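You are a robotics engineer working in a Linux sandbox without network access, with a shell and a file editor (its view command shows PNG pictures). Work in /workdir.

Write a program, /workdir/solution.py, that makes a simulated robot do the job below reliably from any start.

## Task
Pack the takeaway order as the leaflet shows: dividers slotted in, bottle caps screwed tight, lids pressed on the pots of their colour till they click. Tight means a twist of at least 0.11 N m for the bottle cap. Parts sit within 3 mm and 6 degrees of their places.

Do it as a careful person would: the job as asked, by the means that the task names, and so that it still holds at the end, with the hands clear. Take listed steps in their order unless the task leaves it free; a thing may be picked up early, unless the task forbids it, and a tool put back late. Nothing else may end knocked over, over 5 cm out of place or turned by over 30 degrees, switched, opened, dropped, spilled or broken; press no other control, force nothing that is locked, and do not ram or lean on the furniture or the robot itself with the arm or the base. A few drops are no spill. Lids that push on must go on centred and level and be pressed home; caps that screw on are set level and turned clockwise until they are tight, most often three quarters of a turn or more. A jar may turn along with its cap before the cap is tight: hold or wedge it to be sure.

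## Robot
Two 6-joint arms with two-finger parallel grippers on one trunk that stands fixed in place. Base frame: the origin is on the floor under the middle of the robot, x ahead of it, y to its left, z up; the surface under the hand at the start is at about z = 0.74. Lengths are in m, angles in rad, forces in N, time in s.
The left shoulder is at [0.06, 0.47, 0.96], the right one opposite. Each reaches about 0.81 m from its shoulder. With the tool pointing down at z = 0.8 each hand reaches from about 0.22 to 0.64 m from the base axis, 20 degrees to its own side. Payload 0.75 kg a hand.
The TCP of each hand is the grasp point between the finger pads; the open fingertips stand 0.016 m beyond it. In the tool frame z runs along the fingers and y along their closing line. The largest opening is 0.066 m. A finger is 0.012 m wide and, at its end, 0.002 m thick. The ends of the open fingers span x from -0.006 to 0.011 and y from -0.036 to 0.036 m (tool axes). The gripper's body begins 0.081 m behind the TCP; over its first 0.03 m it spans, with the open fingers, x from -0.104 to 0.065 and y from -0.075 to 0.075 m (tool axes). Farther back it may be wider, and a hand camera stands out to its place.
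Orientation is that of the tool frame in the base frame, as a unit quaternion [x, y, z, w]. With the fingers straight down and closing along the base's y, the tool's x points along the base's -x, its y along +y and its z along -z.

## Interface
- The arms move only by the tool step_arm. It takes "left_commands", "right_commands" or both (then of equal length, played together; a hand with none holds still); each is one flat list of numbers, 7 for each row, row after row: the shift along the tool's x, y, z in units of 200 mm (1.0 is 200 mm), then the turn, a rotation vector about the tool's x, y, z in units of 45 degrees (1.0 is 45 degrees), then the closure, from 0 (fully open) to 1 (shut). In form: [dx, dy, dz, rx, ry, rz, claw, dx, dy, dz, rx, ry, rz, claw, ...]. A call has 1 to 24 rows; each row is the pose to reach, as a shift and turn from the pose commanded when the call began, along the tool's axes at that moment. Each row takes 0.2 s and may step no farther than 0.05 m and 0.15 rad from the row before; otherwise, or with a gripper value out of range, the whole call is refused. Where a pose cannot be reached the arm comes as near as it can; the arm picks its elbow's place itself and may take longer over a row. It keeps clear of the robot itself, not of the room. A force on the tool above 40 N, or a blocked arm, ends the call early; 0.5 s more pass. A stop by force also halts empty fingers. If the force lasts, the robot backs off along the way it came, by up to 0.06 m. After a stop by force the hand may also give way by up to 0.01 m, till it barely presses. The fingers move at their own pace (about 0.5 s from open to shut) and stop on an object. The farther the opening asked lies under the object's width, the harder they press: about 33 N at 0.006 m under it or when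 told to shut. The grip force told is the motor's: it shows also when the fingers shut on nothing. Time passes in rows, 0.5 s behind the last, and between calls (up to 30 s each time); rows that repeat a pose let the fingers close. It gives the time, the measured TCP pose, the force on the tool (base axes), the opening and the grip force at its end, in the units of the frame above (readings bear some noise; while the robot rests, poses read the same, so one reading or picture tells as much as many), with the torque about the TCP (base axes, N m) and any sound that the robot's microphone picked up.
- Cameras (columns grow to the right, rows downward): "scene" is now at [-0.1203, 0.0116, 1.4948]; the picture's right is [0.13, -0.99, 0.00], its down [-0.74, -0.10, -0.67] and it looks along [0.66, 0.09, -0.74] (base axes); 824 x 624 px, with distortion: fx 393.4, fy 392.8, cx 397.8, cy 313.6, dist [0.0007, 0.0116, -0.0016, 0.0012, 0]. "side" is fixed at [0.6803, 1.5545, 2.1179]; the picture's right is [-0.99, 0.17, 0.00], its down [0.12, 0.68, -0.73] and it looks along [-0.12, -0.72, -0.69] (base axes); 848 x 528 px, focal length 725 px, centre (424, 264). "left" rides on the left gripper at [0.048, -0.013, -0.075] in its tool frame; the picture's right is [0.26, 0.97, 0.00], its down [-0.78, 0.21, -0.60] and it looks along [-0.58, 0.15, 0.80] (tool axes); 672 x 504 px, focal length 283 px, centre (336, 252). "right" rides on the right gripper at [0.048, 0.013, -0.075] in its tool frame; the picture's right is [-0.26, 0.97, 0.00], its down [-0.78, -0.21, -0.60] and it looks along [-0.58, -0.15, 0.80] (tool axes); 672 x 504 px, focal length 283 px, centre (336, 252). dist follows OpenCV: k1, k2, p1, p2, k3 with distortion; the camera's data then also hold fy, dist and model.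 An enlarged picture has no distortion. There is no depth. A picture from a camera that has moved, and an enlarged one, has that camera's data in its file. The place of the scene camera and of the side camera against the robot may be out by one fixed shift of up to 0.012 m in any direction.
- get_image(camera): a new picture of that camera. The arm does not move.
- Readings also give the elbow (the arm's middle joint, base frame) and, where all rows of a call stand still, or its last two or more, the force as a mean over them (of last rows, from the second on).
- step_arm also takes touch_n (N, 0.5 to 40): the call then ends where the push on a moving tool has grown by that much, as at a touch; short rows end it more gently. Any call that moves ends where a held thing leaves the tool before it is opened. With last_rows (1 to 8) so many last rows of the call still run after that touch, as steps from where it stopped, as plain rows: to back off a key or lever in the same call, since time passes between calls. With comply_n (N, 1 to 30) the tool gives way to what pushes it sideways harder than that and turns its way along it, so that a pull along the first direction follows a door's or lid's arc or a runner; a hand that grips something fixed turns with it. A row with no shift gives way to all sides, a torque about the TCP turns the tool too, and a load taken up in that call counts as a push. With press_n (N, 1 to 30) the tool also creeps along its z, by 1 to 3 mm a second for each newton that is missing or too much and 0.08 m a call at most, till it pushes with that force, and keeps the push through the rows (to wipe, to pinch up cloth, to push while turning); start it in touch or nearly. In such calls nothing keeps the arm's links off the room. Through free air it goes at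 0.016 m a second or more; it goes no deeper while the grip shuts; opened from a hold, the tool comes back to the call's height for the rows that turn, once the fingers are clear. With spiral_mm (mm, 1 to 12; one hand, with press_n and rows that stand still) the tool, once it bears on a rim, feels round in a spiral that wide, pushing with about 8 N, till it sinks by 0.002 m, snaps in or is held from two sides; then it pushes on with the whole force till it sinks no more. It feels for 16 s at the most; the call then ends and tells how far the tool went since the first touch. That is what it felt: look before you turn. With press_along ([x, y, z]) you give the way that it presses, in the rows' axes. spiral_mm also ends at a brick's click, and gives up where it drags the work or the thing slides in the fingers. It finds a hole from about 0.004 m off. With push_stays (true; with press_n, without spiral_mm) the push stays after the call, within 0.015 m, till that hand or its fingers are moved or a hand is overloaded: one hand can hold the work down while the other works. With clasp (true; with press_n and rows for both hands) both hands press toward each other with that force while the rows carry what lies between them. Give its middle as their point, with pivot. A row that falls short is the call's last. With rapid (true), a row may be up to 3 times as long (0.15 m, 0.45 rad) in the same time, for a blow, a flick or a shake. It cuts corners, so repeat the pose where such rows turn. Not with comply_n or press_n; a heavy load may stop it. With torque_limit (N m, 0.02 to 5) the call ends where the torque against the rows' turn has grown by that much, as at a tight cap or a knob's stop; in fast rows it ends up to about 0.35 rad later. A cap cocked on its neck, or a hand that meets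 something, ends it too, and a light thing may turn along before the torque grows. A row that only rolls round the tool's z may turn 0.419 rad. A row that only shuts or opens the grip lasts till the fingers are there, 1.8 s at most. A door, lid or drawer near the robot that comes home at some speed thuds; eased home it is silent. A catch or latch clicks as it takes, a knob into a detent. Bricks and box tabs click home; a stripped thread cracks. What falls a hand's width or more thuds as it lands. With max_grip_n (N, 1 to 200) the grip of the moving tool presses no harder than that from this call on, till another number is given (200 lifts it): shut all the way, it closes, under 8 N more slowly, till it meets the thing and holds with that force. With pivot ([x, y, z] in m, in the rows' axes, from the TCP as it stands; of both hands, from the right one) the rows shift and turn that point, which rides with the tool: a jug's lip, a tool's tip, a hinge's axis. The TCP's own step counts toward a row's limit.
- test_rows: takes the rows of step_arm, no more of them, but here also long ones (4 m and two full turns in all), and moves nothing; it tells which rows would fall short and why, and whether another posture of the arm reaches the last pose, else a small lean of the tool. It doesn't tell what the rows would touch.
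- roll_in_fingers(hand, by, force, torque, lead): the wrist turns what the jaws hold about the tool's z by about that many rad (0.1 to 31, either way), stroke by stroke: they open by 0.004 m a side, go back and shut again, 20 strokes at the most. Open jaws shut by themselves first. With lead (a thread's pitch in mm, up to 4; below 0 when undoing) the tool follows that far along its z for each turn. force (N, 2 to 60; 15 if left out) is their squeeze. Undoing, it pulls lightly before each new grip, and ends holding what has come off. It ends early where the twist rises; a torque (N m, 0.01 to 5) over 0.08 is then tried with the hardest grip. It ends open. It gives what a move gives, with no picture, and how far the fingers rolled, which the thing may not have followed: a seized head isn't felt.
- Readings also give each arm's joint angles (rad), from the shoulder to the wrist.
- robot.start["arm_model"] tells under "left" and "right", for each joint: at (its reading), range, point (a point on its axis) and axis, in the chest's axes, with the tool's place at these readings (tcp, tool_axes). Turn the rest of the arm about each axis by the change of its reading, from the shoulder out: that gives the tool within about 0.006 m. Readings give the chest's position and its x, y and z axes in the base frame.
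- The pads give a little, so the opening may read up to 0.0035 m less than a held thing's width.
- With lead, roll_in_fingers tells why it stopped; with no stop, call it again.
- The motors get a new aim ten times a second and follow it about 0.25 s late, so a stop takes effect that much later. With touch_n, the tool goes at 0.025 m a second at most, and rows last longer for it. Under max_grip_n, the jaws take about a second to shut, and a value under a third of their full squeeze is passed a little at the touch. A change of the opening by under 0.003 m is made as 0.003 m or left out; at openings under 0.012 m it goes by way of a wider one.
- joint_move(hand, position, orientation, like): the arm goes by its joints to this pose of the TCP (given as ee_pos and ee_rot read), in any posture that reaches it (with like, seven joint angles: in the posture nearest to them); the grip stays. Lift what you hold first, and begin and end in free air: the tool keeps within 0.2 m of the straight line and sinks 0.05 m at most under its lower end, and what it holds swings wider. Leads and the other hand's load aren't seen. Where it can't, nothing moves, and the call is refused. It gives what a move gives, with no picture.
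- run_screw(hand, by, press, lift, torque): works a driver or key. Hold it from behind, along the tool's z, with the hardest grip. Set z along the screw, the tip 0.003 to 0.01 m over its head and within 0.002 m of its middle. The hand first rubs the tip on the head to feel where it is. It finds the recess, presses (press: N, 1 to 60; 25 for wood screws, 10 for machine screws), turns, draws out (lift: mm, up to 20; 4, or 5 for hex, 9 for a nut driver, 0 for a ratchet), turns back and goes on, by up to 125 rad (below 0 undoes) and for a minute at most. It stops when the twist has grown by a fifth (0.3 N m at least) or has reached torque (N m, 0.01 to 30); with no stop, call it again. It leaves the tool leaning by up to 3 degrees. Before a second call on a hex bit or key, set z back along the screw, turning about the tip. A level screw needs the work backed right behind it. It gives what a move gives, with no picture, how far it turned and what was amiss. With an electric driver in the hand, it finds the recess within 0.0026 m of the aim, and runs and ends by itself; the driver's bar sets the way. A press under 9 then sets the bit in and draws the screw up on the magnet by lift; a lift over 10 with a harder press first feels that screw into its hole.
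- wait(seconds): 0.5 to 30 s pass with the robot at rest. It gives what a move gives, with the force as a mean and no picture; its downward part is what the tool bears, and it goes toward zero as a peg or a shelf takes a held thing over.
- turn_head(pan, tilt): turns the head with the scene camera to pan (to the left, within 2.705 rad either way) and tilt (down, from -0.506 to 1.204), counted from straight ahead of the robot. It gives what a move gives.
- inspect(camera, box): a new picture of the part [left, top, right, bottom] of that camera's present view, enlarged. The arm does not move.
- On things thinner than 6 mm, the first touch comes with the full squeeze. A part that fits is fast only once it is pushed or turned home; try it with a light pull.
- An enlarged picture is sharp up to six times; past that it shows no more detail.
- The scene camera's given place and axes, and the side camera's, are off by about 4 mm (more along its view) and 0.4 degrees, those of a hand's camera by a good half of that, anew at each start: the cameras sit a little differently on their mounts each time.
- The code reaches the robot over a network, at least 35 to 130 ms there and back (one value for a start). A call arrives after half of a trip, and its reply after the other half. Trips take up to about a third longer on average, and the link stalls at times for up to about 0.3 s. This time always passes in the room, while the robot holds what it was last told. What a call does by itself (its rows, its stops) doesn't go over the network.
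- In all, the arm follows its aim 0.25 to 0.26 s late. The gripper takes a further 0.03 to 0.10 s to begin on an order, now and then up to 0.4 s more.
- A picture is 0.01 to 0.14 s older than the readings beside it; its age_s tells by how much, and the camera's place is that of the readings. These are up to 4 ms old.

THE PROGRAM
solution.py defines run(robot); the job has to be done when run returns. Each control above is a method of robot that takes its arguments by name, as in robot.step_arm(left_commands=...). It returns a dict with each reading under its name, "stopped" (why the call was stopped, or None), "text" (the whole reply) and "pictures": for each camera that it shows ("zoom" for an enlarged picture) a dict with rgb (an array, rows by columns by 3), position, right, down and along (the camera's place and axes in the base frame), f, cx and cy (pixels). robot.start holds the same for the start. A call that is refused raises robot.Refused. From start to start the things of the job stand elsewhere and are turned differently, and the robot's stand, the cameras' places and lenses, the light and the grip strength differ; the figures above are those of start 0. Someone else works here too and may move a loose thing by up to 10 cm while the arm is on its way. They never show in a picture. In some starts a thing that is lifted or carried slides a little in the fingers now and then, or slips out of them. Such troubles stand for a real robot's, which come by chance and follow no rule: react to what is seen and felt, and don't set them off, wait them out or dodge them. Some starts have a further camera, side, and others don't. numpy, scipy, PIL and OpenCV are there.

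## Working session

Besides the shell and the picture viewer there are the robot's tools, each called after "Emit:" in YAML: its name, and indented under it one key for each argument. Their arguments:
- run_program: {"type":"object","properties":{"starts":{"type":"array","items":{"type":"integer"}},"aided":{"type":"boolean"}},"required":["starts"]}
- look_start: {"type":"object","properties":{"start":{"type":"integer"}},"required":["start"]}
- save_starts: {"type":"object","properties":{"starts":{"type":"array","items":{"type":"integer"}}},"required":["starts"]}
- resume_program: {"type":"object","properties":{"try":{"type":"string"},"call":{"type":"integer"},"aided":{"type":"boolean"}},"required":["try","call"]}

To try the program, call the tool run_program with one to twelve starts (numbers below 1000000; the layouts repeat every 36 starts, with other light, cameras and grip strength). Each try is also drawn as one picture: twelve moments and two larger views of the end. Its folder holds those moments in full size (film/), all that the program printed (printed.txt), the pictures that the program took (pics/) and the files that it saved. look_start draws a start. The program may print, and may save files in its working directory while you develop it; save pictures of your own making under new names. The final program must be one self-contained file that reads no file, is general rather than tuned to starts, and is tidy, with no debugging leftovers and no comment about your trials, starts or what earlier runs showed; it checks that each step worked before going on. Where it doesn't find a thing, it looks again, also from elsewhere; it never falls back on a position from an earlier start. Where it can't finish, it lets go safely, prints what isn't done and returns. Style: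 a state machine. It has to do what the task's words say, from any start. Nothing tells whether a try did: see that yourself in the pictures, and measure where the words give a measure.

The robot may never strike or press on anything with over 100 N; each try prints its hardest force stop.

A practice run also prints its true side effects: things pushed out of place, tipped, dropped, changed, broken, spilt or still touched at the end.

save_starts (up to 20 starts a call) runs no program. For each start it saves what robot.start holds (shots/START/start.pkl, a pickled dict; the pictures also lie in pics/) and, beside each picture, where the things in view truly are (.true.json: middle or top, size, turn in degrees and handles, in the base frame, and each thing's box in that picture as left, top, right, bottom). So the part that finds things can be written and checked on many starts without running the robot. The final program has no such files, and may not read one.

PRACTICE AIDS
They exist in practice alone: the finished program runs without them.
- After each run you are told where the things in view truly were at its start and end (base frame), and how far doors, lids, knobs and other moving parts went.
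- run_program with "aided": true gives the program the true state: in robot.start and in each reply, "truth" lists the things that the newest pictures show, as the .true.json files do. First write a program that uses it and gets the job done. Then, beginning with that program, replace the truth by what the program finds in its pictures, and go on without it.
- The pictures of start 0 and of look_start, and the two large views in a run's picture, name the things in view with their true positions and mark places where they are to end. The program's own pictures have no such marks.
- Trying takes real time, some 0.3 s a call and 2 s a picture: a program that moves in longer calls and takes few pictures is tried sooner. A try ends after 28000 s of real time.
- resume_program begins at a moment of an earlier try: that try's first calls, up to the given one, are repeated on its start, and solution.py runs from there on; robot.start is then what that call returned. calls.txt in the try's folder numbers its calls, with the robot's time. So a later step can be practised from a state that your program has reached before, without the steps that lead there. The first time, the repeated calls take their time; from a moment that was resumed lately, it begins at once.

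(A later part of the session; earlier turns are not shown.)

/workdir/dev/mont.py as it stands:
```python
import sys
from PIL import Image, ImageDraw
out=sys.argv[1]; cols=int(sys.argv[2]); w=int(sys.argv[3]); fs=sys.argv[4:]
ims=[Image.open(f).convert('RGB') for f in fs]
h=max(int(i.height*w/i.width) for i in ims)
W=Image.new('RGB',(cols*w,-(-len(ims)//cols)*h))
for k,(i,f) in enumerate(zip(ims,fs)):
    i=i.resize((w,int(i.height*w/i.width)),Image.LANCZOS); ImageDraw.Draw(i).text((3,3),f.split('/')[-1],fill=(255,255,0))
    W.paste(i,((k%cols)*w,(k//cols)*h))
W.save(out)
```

```bash
cd /workdir; ls; ls dev runs; wc -l dev/*.py; cat dev/base.py; cat dev/kin0.py; cat dev/truth.py
```

```text
dev
pics
runs
shots
solution.py
start0
dev:
base.py
kin0.py
mont.py
truth.py
vis0.py

runs:
002_start0
003_start0
004_start0
005_start0
  48 dev/base.py
  26 dev/kin0.py
  10 dev/mont.py
   6 dev/truth.py
  78 dev/vis0.py
 168 total
import numpy as np, time, pickle
from scipy.spatial.transform import Rotation as Rot
np.set_printoptions(precision=4, suppress=True, linewidth=200)
def down(yaw):
    c,s=np.cos(yaw),np.sin(yaw)
    return np.array([[c,-s,0],[s,c,0],[0,0,1]])@np.diag([-1.,1,-1])
class Arm:
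    def __init__(s,robot,name,st):
        s.robot=robot; s.n=name; s.st=st; s.claw=0
    @property
    def p(s): return np.array(s.st['r'][s.n+'_ee_pos'])
    @property
    def R(s): return Rot.from_quat(s.st['r'][s.n+'_ee_rot']).as_matrix()
    def g(s,k): return np.array(s.st['r'][s.n+'_'+k])
    def rows(s,rows,**kw):
        r=s.robot.step_arm(**{s.n+'_commands':[float(v) for row in rows for v in row]},**kw)
        s.st['r']=r
        return r
    def move(s,p,R=None,claw=None,step=0.04,hold=0,**kw):
        if R is None: R=s.R
        if claw is not None: s.claw=claw
        d=s.R.T@(np.array(p)-s.p); w=Rot.from_matrix(s.R.T@R).as_rotvec()
        n=max(1,int(np.ceil(max(np.linalg.norm(d)/step,np.linalg.norm(w)/0.14))))
        if n+hold>24:
            s.move(s.p+s.R@d/2, s.R@Rot.from_rotvec(w/2).as_matrix(),step=step); return s.move(p,R,step=step,hold=hold,**kw)
        rows=[list(d*min(1,k/n)/0.2)+list(w*min(1,k/n)/(np.pi/4))+[s.claw] for k in range(1,n+1+hold)]
        return s.rows(rows,**kw)
    def err(s,p,R): return (s.p-p)*1000, np.degrees(Rot.from_matrix(s.R@R.T).as_rotvec())
def proj(pic,X):
    d=np.asarray(X,float)-pic['position']
    x,y,z=d@pic['right'],d@pic['down'],d@pic['along']
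    return np.stack([pic['cx']+pic['f']*x/z,pic['cy']+pic.get('fy',pic['f'])*y/z],-1)
class Exp:
    def __init__(s,robot):
        s.robot=robot; s.st={'r':robot.start}; s.L=Arm(robot,'left',s.st); s.R=Arm(robot,'right',s.st); s.log=[]; s.last=dict(robot.start['pictures'])
    def snap(s,cam,box=None,tag=''):
        r=s.robot.get_image(camera=cam) if box is None else s.robot.inspect(camera=cam,box=[int(round(b)) for b in box])
        pic=list(r['pictures'].values())[0]
        if box is None: s.last[cam]=pic
        s.log.append(dict(cam=cam,tag=tag,box=box,pic=pic,r={k:v for k,v in s.st['r'].items() if k!='pictures'},truth=r.get('truth')))
        return r
    def zoom(s,cam,X,z=6,tag=''):
        pic=s.last[cam]; u,v=proj(pic,X); H,W=pic['rgb'].shape[:2]
        u=np.clip(u,W/z/2,W-W/z/2); v=np.clip(v,H/z/2,H-H/z/2)
        return s.snap(cam,[u-W/z/2,v-H/z/2,u+W/z/2,v+H/z/2],tag)
    def save(s): pickle.dump(s.log,open('log.pkl','wb'))
def tilted(yaw,az,th):
    return Rot.from_rotvec(th*np.array([np.sin(az),-np.cos(az),0])).as_matrix()@down(yaw)
from vis0 import *
def rx(a): return Rot.from_rotvec([a,0,0]).as_matrix()
def ry(a): return Rot.from_rotvec([0,a,0]).as_matrix()
def fk(side,q,g=(0.3,0.06,0.3,0.2),frames=False):
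    s=1 if side=='left' else -1
    R0=rz(-s*q[0]); p0=np.array([0.06,s*0.47,0.96])
    R1=R0@ry(q[1]); p2=p0+R1@[g[1],0,g[0]]
    R2=R1@ry(q[2]-np.pi/2); p4=p2+R2@[g[2],0,0]
    R3=R2@rx(-s*q[3]); R4=R3@ry(q[4]); R5=R4@rx(-s*q[5])
    M=T(R5@np.array([[0,0,1],[0,1,0],[-1,0,0.]]),p4+R5@[g[3],0,0])
    if frames: return M,[(p0,np.array([0,0,-s])),(p0,R0[:,1]),(p2,R0[:,1]),(p4,-s*R2[:,0]),(p4,R3[:,1]),(p4,-s*R4[:,0])]
    return M
def Q(r,side): return np.delete(np.array(r[side+'_joint angles']),2)
def EE(r,side): return T(Rot.from_quat(r[side+'_ee_rot']).as_matrix(),r[side+'_ee_pos'])
def jac(side,q):
    M,F=fk(side,q,frames=True)
    return np.array([np.r_[np.cross(a,M[:3,3]-p),a] for p,a in F]).T
def ik(side,M,q):
    q=np.array(q,float)
    for i in range(20):
        N=fk(side,q); e=np.r_[M[:3,3]-N[:3,3],Rot.from_matrix(M[:3,:3]@N[:3,:3].T).as_rotvec()]
        q+=np.linalg.solve(jac(side,q),e)
    return q
def Qf(r,side):
    q=Q(r,side); J=jac(side,q)[:3]; e=np.array(r[side+'_ee_pos'])-fk(side,q)[:3,3]
    return q+J.T@np.linalg.solve(J@J.T+np.eye(3)*0.01,e)
import json,glob,numpy as np
def truth(s):
    th={}
    for f in glob.glob(f'/workdir/shots/{s}/pics/*.true.json'):
        for t in json.load(open(f))['things']: th[(t['name'],tuple(t['centre']))]=t
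    return list(th.values())
```

```bash
cd /workdir; cat dev/vis0.py; cat /tmp/g.py; cat solution.py | tail -60
```

```text
import numpy as np, cv2, pickle
from scipy.spatial.transform import Rotation as Rot
from scipy.optimize import least_squares
np.set_printoptions(precision=4, suppress=True, linewidth=200)
def T(R=np.eye(3),p=(0,0,0)):
    M=np.eye(4); M[:3,:3]=R; M[:3,3]=p; return M
def rz(a): return Rot.from_rotvec([0,0,a]).as_matrix()
def tw(x): return T(Rot.from_rotvec(x[3:]).as_matrix(),x[:3])
def untw(M): return np.r_[M[:3,3],Rot.from_matrix(M[:3,:3]).as_rotvec()]
inv=np.linalg.inv
def ap(M,X): return np.asarray(X)@M[:3,:3].T+M[:3,3]
def camT(pic):
    R=np.stack([pic['right'],pic['down'],pic['along']],1); u,_,v=np.linalg.svd(R)
    return T(u@v,pic['position'])
def pr(pic,Xc): return np.stack([pic['cx']+pic['f']*Xc[...,0]/Xc[...,2],pic['cy']+pic['f']*Xc[...,1]/Xc[...,2]],-1)
def hit_boxes(o,X,boxes,eps=3e-4):
    d=o-X; d=np.where(np.abs(d)<1e-9,1e-9,d); hid=np.zeros(len(X),bool)
    for lo,hi in boxes:
        a=(np.array(lo)+eps-X)/d; b=(np.array(hi)-eps-X)/d
        t0=np.minimum(a,b).max(1); t1=np.maximum(a,b).min(1)
        hid|=(t0<t1)&(t1>0)&(t0<1)
    return hid
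def carrier(g):
    Lx,Ly,H,w,xi,wi=g
    E=[]
    def seg(a,b,n,k):
        for t in np.linspace(0.04,0.96,k): E.append(np.r_[np.array(a)*(1-t)+np.array(b)*t,np.array(b)-a,n])
    for s in (1,-1):
        seg([-Lx,s*Ly,H],[Lx,s*Ly,H],[0,-s,0],40)
        seg([-xi,s*(Ly-w),H],[xi,s*(Ly-w),H],[0,s,0],30)
        seg([s*Lx,-Ly,H],[s*Lx,Ly,H],[-s,0,0],25)
        seg([s*(Lx-w),-Ly+w,H],[s*(Lx-w),Ly-w,H],[s,0,0],25)
        for u in (1,-1):
            seg([s*xi,u*0.006,H],[s*xi,u*(Ly-w),H],[s,0,0],10)
            seg([s*(xi+wi),u*0.006,H],[s*(xi+wi),u*(Ly-w),H],[-s,0,0],10)
    return np.array(E)
def sample(img,P):
    return cv2.remap(img,(P[...,0]-0.5).astype('f4'),(P[...,1]-0.5).astype('f4'),cv2.INTER_LINEAR,borderMode=cv2.BORDER_REPLICATE)
def normals(pic,M,E):
    p=pr(pic,ap(M,E[:,:3])); t=pr(pic,ap(M,E[:,:3]+1e-3*E[:,3:6]))-p; t/=np.linalg.norm(t,axis=1)[:,None]
    n=np.c_[-t[:,1],t[:,0]]; i=pr(pic,ap(M,E[:,:3]+1e-4*E[:,6:9]))-p
    return p,t,n*np.sign((n*i).sum(1))[:,None]
def search(pic,ch,M,E,r):
    p,t,n=normals(pic,M,E); s=np.arange(-r-1,r+1.01,0.5)
    prof=np.mean([sample(ch,p[:,None]+s[None,:,None]*n[:,None]+k*t[:,None]) for k in (-2,-1,0,1,2)],0)
    g=prof[:,2:]-prof[:,:-2]; s=s[1:-1]
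    k=np.clip(np.argmax(g*np.exp(-0.5*(s/r)**2),1),1,len(s)-2); i=np.arange(len(p))
    a,b,c=g[i,k-1],g[i,k],g[i,k+1]; off=s[k]+0.5*np.clip(0.5*(a-c)/np.minimum(a-2*b+c,-1e-6),-1,1)
    H,W=ch.shape; lum=cv2.erode(pic['rgb'].max(2),np.ones((5,5))).astype('f4')
    ok=(b>4)&(p[:,0]>4)&(p[:,0]<W-4)&(p[:,1]>4)&(p[:,1]<H-4)&(ap(M,E[:,:3])[:,2]>0.02)&(sample(ch,(p+(off[:,None]+1.5)*n)[:,None])[:,0]>100)
    return p+off[:,None]*n,n,ok
def chan(pic):
    im=pic['rgb'].astype('f4'); return cv2.GaussianBlur(im[...,0]+0.5*(im[...,0]-im[...,2]),(0,0),0.7)
def coarse(pic,ch,M,E,R=40):
    gx=cv2.Sobel(cv2.GaussianBlur(ch,(0,0),1.5),cv2.CV_32F,1,0)/8; gy=cv2.Sobel(cv2.GaussianBlur(ch,(0,0),1.5),cv2.CV_32F,0,1)/8
    best=(-1,)
    for roll in np.radians([-6,-4,-2,0,2,4,6]):
      for sc in (0.94,0.97,1,1.03,1.06):
        M1=T(rz(roll))@M; M1=M1.copy(); M1[:3,3]*=sc
        p,t,n=normals(pic,M1,E[::3]); d=np.stack(np.meshgrid(np.arange(-R,R+1,2),np.arange(-R,R+1,2)),-1).reshape(-1,2)
        P=p[None]+d[:,None]; v=sample(gx,P)*n[:,0]+sample(gy,P)*n[:,1]
        H,W=ch.shape; v=np.clip(v,0,8)*((P[...,0]>0)&(P[...,0]<W)&(P[...,1]>0)&(P[...,1]<H))
        sc_=v.sum(1); k=sc_.argmax()
        if sc_[k]>best[0]: best=(sc_[k],T(Rot.from_rotvec([-d[k,1]/pic['f'],d[k,0]/pic['f'],0]).as_matrix())@M1)
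    return best[1]
def fit(pic,M,E,rs=(14,10,7,5,3,2,2)):
    ch=chan(pic)
    for r in rs:
        q,n,ok=search(pic,ch,M,E,r)
        f=lambda x:np.r_[((pr(pic,ap(M@tw(x),E[ok,:3]))-q[ok])*n[ok]).sum(1),x*10]
        s=least_squares(f,np.zeros(6),loss='cauchy',f_scale=max(0.3,r/6),x_scale=0.01); M=M@tw(s.x)
    res=s.fun[:-6]
    return M,(q,n,ok),np.median(np.abs(res)),(np.abs(res)<1).sum()
def draw(pic,M,E,ok=None):
    im=pic['rgb'].copy()
    for k,p in enumerate(pr(pic,ap(M,E[:,:3]))):
        if np.abs(p).max()<2000: cv2.circle(im,(int((p[0]-.5)*16),int((p[1]-.5)*16)),12,(0,255,0) if ok is None or ok[k] else (255,0,0),-1,cv2.LINE_AA,4)
    return im
import sys; sys.path.insert(0,'dev')
from kin0 import *
from PIL import Image
log=pickle.load(open('runs/005_start0/log.pkl','rb'))
log4=pickle.load(open('runs/004_start0/log.pkl','rb'))
fits={k:M for k,M,_,_ in pickle.load(open('/tmp/fit4.pkl','rb'))}
W=T(rz(np.radians(-88)),[0.432,0.064,0.74])
cal={'left':(np.radians([0.3,0.4995,-0.5466,-1.9062,1.416,0.9662]),np.r_[-1.4138e-3,-2.8903e-3,-5.5353e-3,np.radians([-0.0582,0.0207,0.0444])]),
'right':(np.radians([-0.4913,0.3798,-0.2899,0.2504,1.163,-5.1573]),np.r_[0.2423e-3,0.8408e-3,1.5109e-3,np.radians([0.0776,-0.1821,-0.1473])])}
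cam={'scene':W@inv(fits[1]),'side':W@inv(fits[2])}
def C(l):
    s=l['cam']
    if s in cam: return cam[s]
    q=Q(l['r'],s); return fk(s,q+cal[s][0])@inv(fk(s,q))@camT(l['pic'])@tw(cal[s][1])
def rect(l,o,u,v,ur,vr,k,step=5):
    a,b=np.meshgrid(np.arange(ur[0],ur[1],1/k),np.arange(vr[1],vr[0],-1/k))
    X=np.array(o)+a[...,None]*np.array(u)/1000+b[...,None]*np.array(v)/1000
    im=sample(l['pic']['rgb'],pr(l['pic'],ap(inv(C(l)),X)))
    for x in range(ur[0],ur[1],step):
        p=int((x-ur[0])*k); im[:,p]=im[:,p]*0.6+np.array([0,0,100])
        if x%(2*step)==0: cv2.putText(im,str(x),(p,10),0,0.35,(255,255,0))
    for y in range(vr[0]+step,vr[1],step):
        p=int((vr[1]-y)*k); im[p]=im[p]*0.6+np.array([0,0,100]); cv2.putText(im,str(y),(0,p),0,0.35,(255,255,0))
    return im
def sheet(ims,fn='/tmp/a.png',Wd=1900):
    x=y=h=0; S=Image.new('RGB',(Wd,3000))
    for i in ims:
        if x+i.shape[1]>Wd: x=0;y+=h;h=0
        S.paste(Image.fromarray(i),(x,y)); x+=i.shape[1]+4; h=max(h,i.shape[0]+4)
    S.crop((0,0,Wd,y+h)).save(fn)
if __name__=='__main__':
  for k,l in enumerate(log): print(k,l['tag'],end='; ')
  ims=[rect(log[1],[0.3175,-0.237,0.747],[0,1,0],[0,0,1],(-60,60),(-10,45),8),
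  rect(log[4],[0.2345,-0.236,0.747],[0,1,0],[0,0,1],(-70,45),(-10,45),8),
  rect(log4[3],[0.3145,-0.237,0.747],[0,1,0],[0,0,1],(-110,110),(-10,45),8),
  rect(log[11],ap(W,[0.096,0,0]),W[:3,1],[0,0,1],(-20,20),(-5,40),14),
  rect(log4[3],[0.276,-0.237,0.746],[0,1,0],[1,0,0],(-110,110),(-80,80),3,10),
  rect(log4[3],[0.276,-0.237,0.759],[0,1,0],[1,0,0],(-110,110),(-80,80),3,10)]
  sheet(ims)
def proj(pic,X):
    d=np.asarray(X,float)-pic['position']
    x,y,z=d@pic['right'],d@pic['down'],d@pic['along']
    return np.stack([pic['cx']+pic['f']*x/z,pic['cy']+pic.get('fy',pic['f'])*y/z],-1)
class Exp:
    def __init__(s,robot):
        s.robot=robot; s.st={'r':robot.start}; s.L=Arm(robot,'left',s.st); s.R=Arm(robot,'right',s.st); s.log=[]; s.last=dict(robot.start['pictures'])
    def snap(s,cam,box=None,tag=''):
        r=s.robot.get_image(camera=cam) if box is None else s.robot.inspect(camera=cam,box=[int(round(b)) for b in box])
        pic=list(r['pictures'].values())[0]
        if box is None: s.last[cam]=pic
        s.log.append(dict(cam=cam,tag=tag,box=box,pic=pic,r={k:v for k,v in s.st['r'].items() if k!='pictures'},truth=r.get('truth')))
        return r
    def zoom(s,cam,X,z=6,tag=''):
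        pic=s.last[cam]; u,v=proj(pic,X); H,W=pic['rgb'].shape[:2]
        u=np.clip(u,W/z/2,W-W/z/2); v=np.clip(v,H/z/2,H-H/z/2)
        return s.snap(cam,[u-W/z/2,v-H/z/2,u+W/z/2,v+H/z/2],tag)
    def save(s): pickle.dump(s.log,open('log.pkl','wb'))
def tilted(yaw,az,th):
    return Rot.from_rotvec(th*np.array([np.sin(az),-np.cos(az),0])).as_matrix()@down(yaw)
def run(robot):
    e=Exp(robot); L,R=e.L,e.R
    R.move([0.25,-0.3,1.0])
    def close(A,p,Rm,X,tag,z=2.5):
        A.move(np.array(p)*[1,1,0]+[0,0,0.93],Rm); A.move(p,Rm); r=A.move(p,Rm,hold=2); print(tag,*A.err(p,Rm),r['stopped'])
        e.snap(A.n,tag=tag)
        for x in X: e.zoom(A.n,x,z,tag+'_z')
        A.move(np.array(p)*[1,1,0]+[0,0,0.93])
    close(R,[0.385,-0.237,0.79],tilted(np.pi,0,-0.2),[[0.316,-0.237,0.766],[0.316,-0.32,0.766]],'long',2.0)
    close(R,[0.24,-0.236,0.82],tilted(0,0,0.2),[[0.236,-0.236,0.766]],'short',2.0)
    close(R,[0.47,-0.40,0.79],tilted(0,0,0.6),[[0.541,-0.413,0.766]],'pot',2.5)
    close(R,[0.54,-0.413,0.83],tilted(0,0,0.0),[[0.541,-0.413,0.78]],'pot',2.0)
    close(R,[0.36,-0.40,0.79],tilted(-np.pi/2,-np.pi/2,0.3),[],'lid',2.0)
    R.move([0.25,-0.55,1.05],down(0))
    close(L,[0.43,0.02,0.80],tilted(-np.pi/2,-np.pi/2,0.5),[[0.435,-0.033,0.768]],'notch',5)
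    close(L,[0.25,0.269,0.79],tilted(0,0,0.3),[[0.255,0.269,0.747]],'cap',4)
    close(L,[0.28,0.36,0.84],tilted(0,0,0.7),[[0.365,0.361,0.84]],'bottle',3)
    close(L,[0.36,0.36,0.90],tilted(0,0,0.0),[[0.365,0.361,0.85]],'bottle',3)
    close(L,[0.34,0.58,0.86],tilted(0,0,0.0),[],'toast',3)
    # joint following
    p=np.array([0.36,0.15,0.95]); L.move(p,tilted(-0.7,-0.7,0.4)); L.move(p,tilted(-0.7,-0.7,0.4))
    rng=np.random.default_rng(1); rec=[(np.zeros(7),1,{k:v for k,v in e.st['r'].items() if k.startswith('left')})]
    tot=np.zeros(3)
    for k in range(90):
        s=[0.002,0.005,0.02][k%3] if k<60 else 0.001
        d=rng.normal(0,s,3)-(tot*0.3 if k<60 else 0); tot+=d
        if k>=60: d=np.array([0,0.001,0])*(1 if k<75 else -1)
        n=int(np.ceil(np.linalg.norm(d)/0.04)); row=np.r_[d/0.2,0,0,0,0]
        r=L.rows([row*min(1,(i+1)/n) for i in range(n+(2 if k%2 else 0))])
        rec.append((row,n,{k:v for k,v in r.items() if k.startswith('left')}))
        if k%10==9:
            r=robot.wait(seconds=2); rec.append((np.zeros(7),0,{k:v for k,v in r.items() if k.startswith('left')}))
    pickle.dump(rec,open('rec.pkl','wb'))
    # is the carrier loose
    L.move([0.43,0.12,0.9],down(0),claw=1,hold=3); L.move([0.43,0.12,0.775]); L.move([0.43,0.12,0.775])
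    for k in range(12):
        r=L.rows([[0,0.05,0,0,0,0,1]]*3); print(L.p,L.g('contact_force'),r['stopped'])
        if abs(L.g('contact_force')[1])>15: break
    L.rows([[0,-0.05,0,0,0,0,1]]); L.move(L.p+[0,0,0.12])
    e.save()
```

View /workdir/start0/pics/000_scene.png

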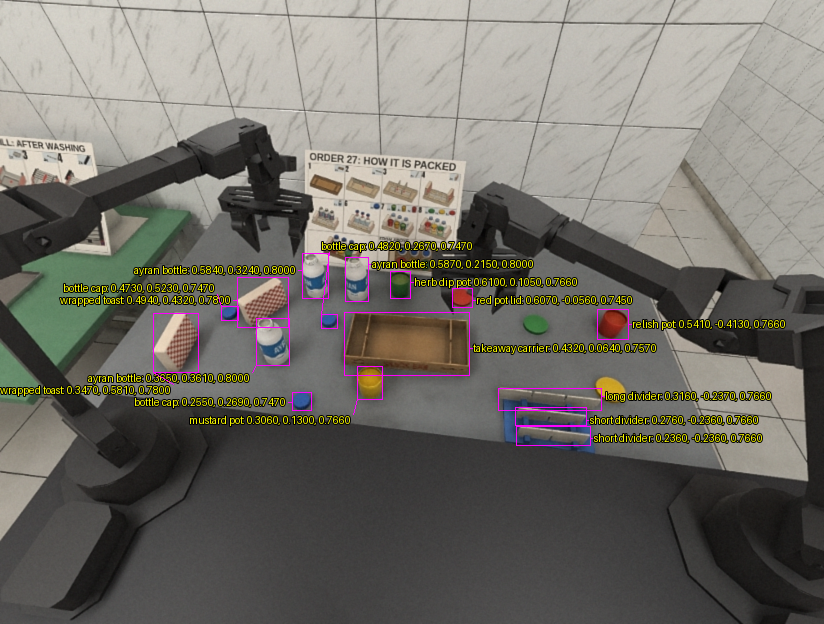

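```bash
cd /workdir; ls runs/003_start0 runs/003_start0/pics runs/005_start0/pics; python3 - <<'E'
import pickle
for r in ('003','004','005'):
    log=pickle.load(open(f'runs/{r}_start0/log.pkl','rb'))
    print(r,[(k,l['cam'],l['tag']) for k,l in enumerate(log)])
E
```

```text
runs/003_start0:
calls.txt
film
film.png
log.pkl
pics
printed.txt
solution.py

runs/003_start0/pics:
000_left.json
000_left.png
000_right.json
000_right.png
000_scene.json
000_scene.png
000_side.json
000_side.png
004_scene.json
004_scene.png
011_right.json
011_right.png
018_right.json
018_right.png
025_right.json
025_right.png
031_right.json
031_right.png
038_right.json
038_right.png
045_right.json
045_right.png
052_right.json
052_right.png

runs/005_start0/pics:
000_left.json
000_left.png
000_right.json
000_right.png
000_scene.json
000_scene.png
000_side.json
000_side.png
006_right.json
006_right.png
007_zoom.json
007_zoom.png
008_zoom.json
008_zoom.png
014_right.json
014_right.png
015_zoom.json
015_zoom.png
021_right.json
021_right.png
022_zoom.json
022_zoom.png
028_right.json
028_right.png
029_zoom.json
029_zoom.png
036_right.json
036_right.png
043_left.json
043_left.png
044_zoom.json
044_zoom.png
050_left.json
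050_left.png
051_zoom.json
051_zoom.png
057_left.json
057_left.png
058_zoom.json
058_zoom.png
064_left.json
064_left.png
065_zoom.json
065_zoom.png
071_left.json
071_left.pngTraceback (most recent call last):
  File "<stdin>", line 4, in <module>
KeyError: 'tag'
```

```bash
cd /workdir; python3 dev/mont.py /tmp/a.png 3 660 $(for i in 1 2 3 4 5 6 7 8 9; do ls shots/$i/pics/*scene.png; done); ls shots/1/pics
```

```text
000_left.json
000_left.png
000_left.true.json
000_right.json
000_right.png
000_right.true.json
000_scene.json
000_scene.png
000_scene.true.json
000_side.json
000_side.png
000_side.true.json
```

View /tmp/a.png

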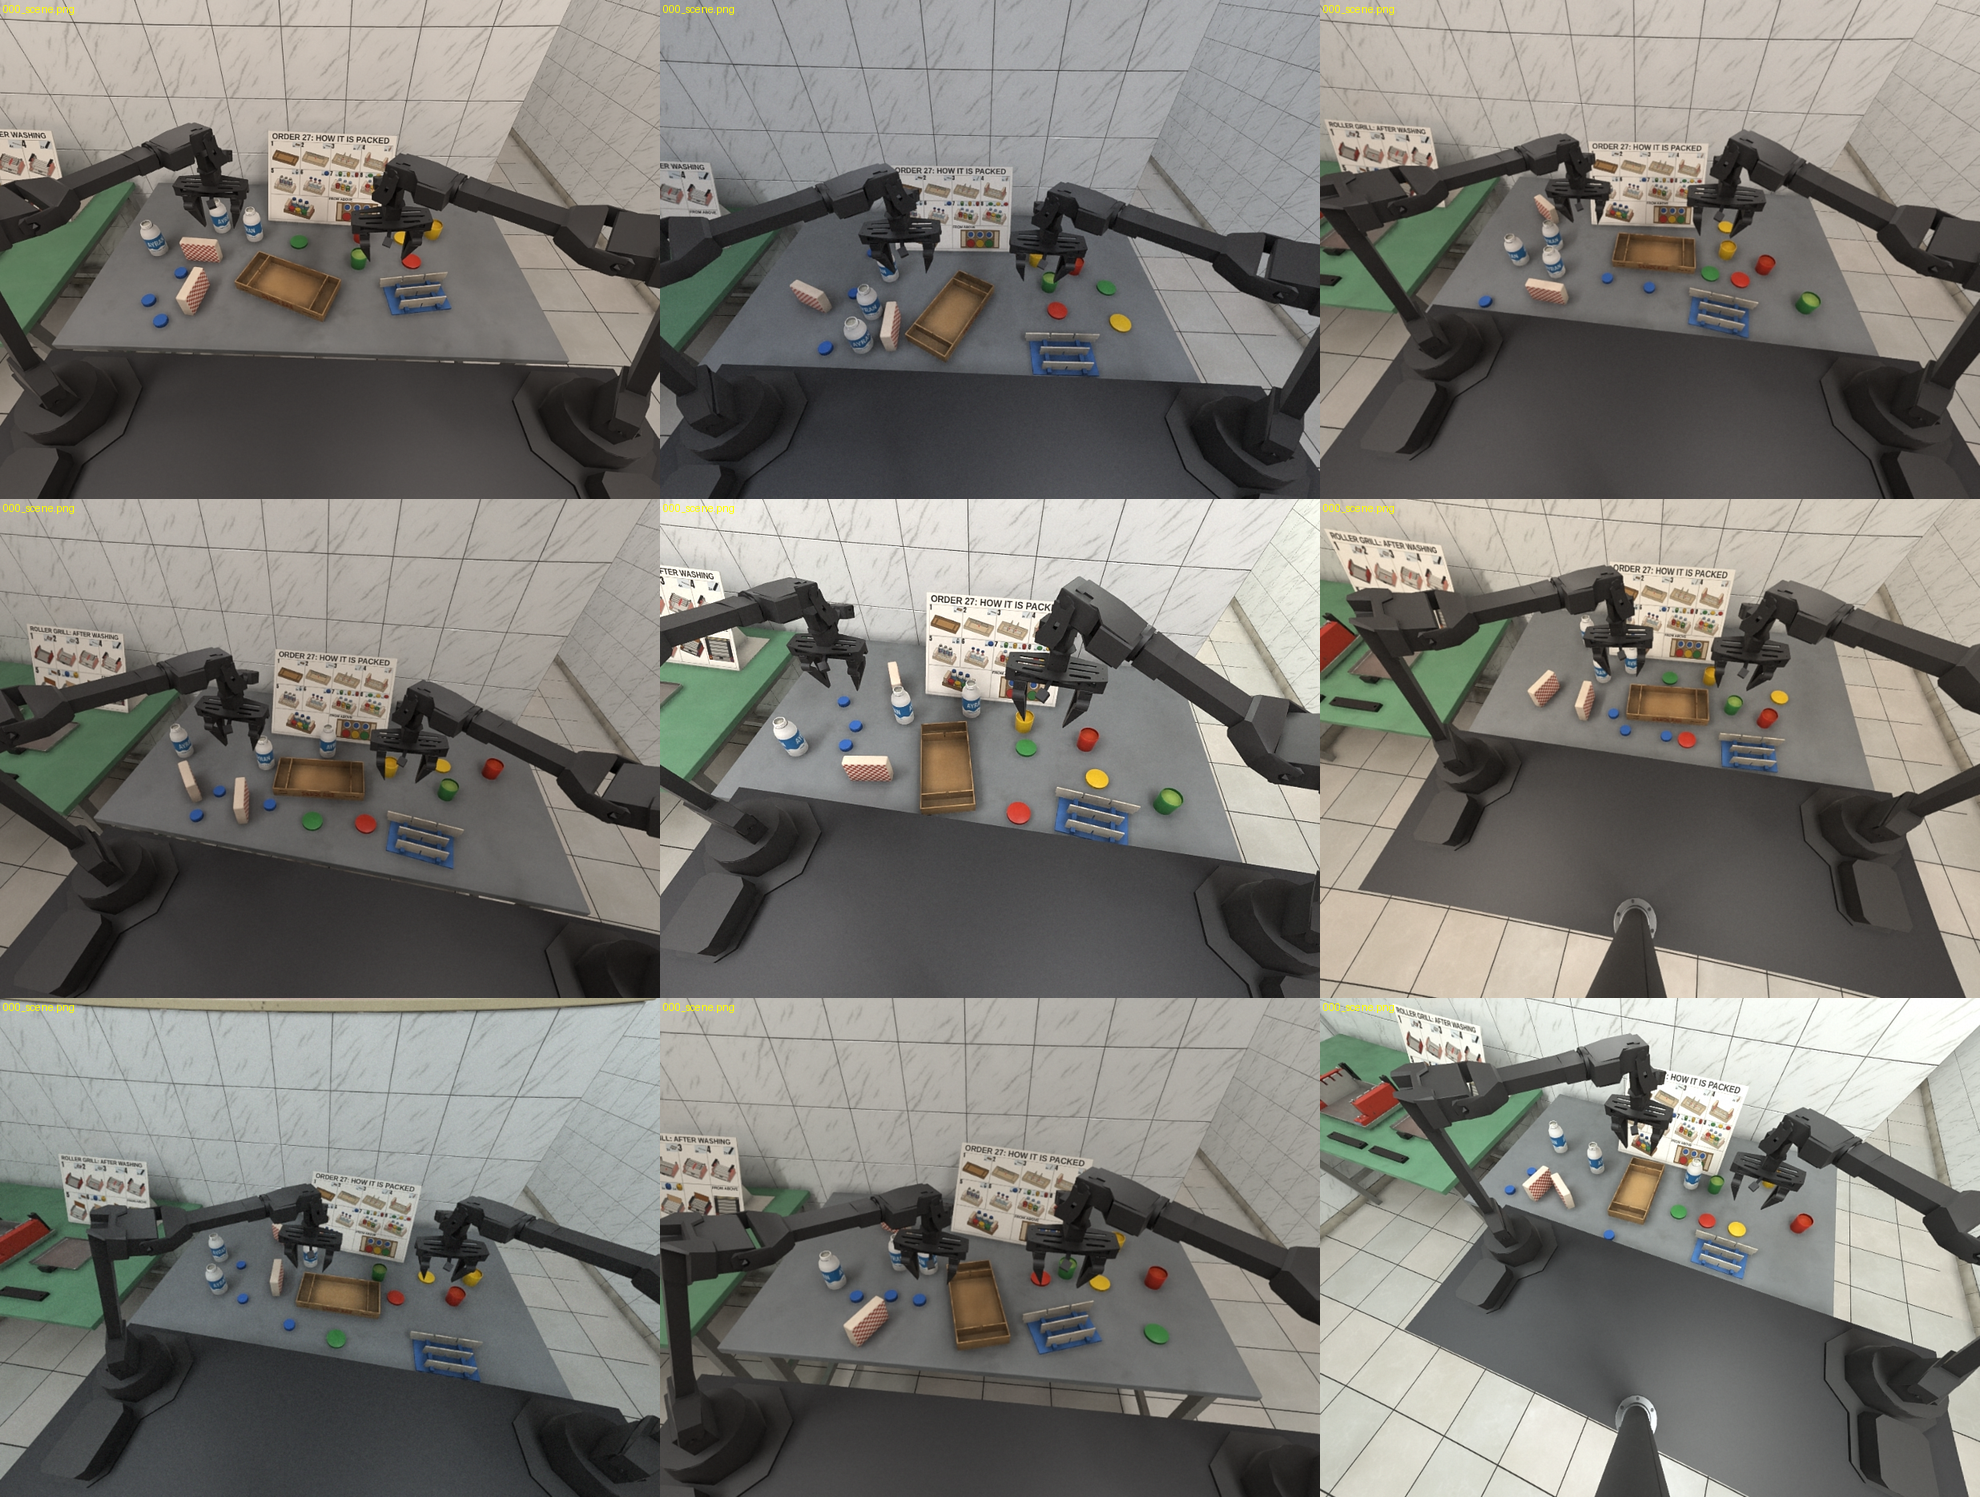

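```bash
cd /workdir; python3 dev/mont.py /tmp/a.png 3 660 runs/005_start0/pics/0{21_right,22_zoom,28_right,36_right,50_left,51_zoom,57_left,58_zoom,64_left,65_zoom,71_left,06_right}.png; python3 - <<'E'
import pickle
for r in ('004','005'):
    log=pickle.load(open(f'runs/{r}_start0/log.pkl','rb'))
    print(r,[(k,l['cam'],l['tag']) for k,l in enumerate(log)])
E
```

```text
004 [(0, 'scene', ''), (1, 'scene', 'carrier'), (2, 'side', 'carrier'), (3, 'scene', 'rack'), (4, 'side', 'rack'), (5, 'scene', 'bottle'), (6, 'side', 'bottle'), (7, 'scene', 'cap'), (8, 'side', 'cap'), (9, 'scene', 'pot'), (10, 'side', 'pot'), (11, 'scene', 'toast'), (12, 'side', 'toast'), (13, 'scene', 'leaflet'), (14, 'scene', 'grip'), (15, 'side', 'grip'), (16, 'scene', 'tip'), (17, 'side', 'tip'), (18, 'scene', 'grip'), (19, 'side', 'grip'), (20, 'scene', 'tip'), (21, 'side', 'tip'), (22, 'scene', 'grip'), (23, 'side', 'grip'), (24, 'scene', 'tip'), (25, 'side', 'tip'), (26, 'left', 'claw'), (27, 'left', 'claw'), (28, 'left', 'claw'), (29, 'left', 'claw'), (30, 'left', 'claw'), (31, 'left', 'pose'), (32, 'left', 'pose'), (33, 'left', 'pose'), (34, 'left', 'pose'), (35, 'left', 'pose'), (36, 'left', 'pose'), (37, 'left', 'pose'), (38, 'left', 'pose'), (39, 'left', 'pose'), (40, 'left', 'pose'), (41, 'left', 'pose'), (42, 'left', 'pose'), (43, 'left', 'pose'), (44, 'left', 'pose'), (45, 'left', 'pose'), (46, 'left', 'pose'), (47, 'right', 'pose'), (48, 'right', 'pose'), (49, 'right', 'pose'), (50, 'right', 'pose'), (51, 'right', 'pose'), (52, 'right', 'pose'), (53, 'right', 'pose'), (54, 'right', 'pose'), (55, 'right', 'pose'), (56, 'right', 'pose'), (57, 'right', 'pose'), (58, 'right', 'pose'), (59, 'right', 'rack'), (60, 'right', 'rack')]
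005 [(0, 'right', 'long'), (1, 'right', 'long_z'), (2, 'right', 'long_z'), (3, 'right', 'short'), (4, 'right', 'short_z'), (5, 'right', 'pot'), (6, 'right', 'pot_z'), (7, 'right', 'pot'), (8, 'right', 'pot_z'), (9, 'right', 'lid'), (10, 'left', 'notch'), (11, 'left', 'notch_z'), (12, 'left', 'cap'), (13, 'left', 'cap_z'), (14, 'left', 'bottle'), (15, 'left', 'bottle_z'), (16, 'left', 'bottle'), (17, 'left', 'bottle_z'), (18, 'left', 'toast')]
```

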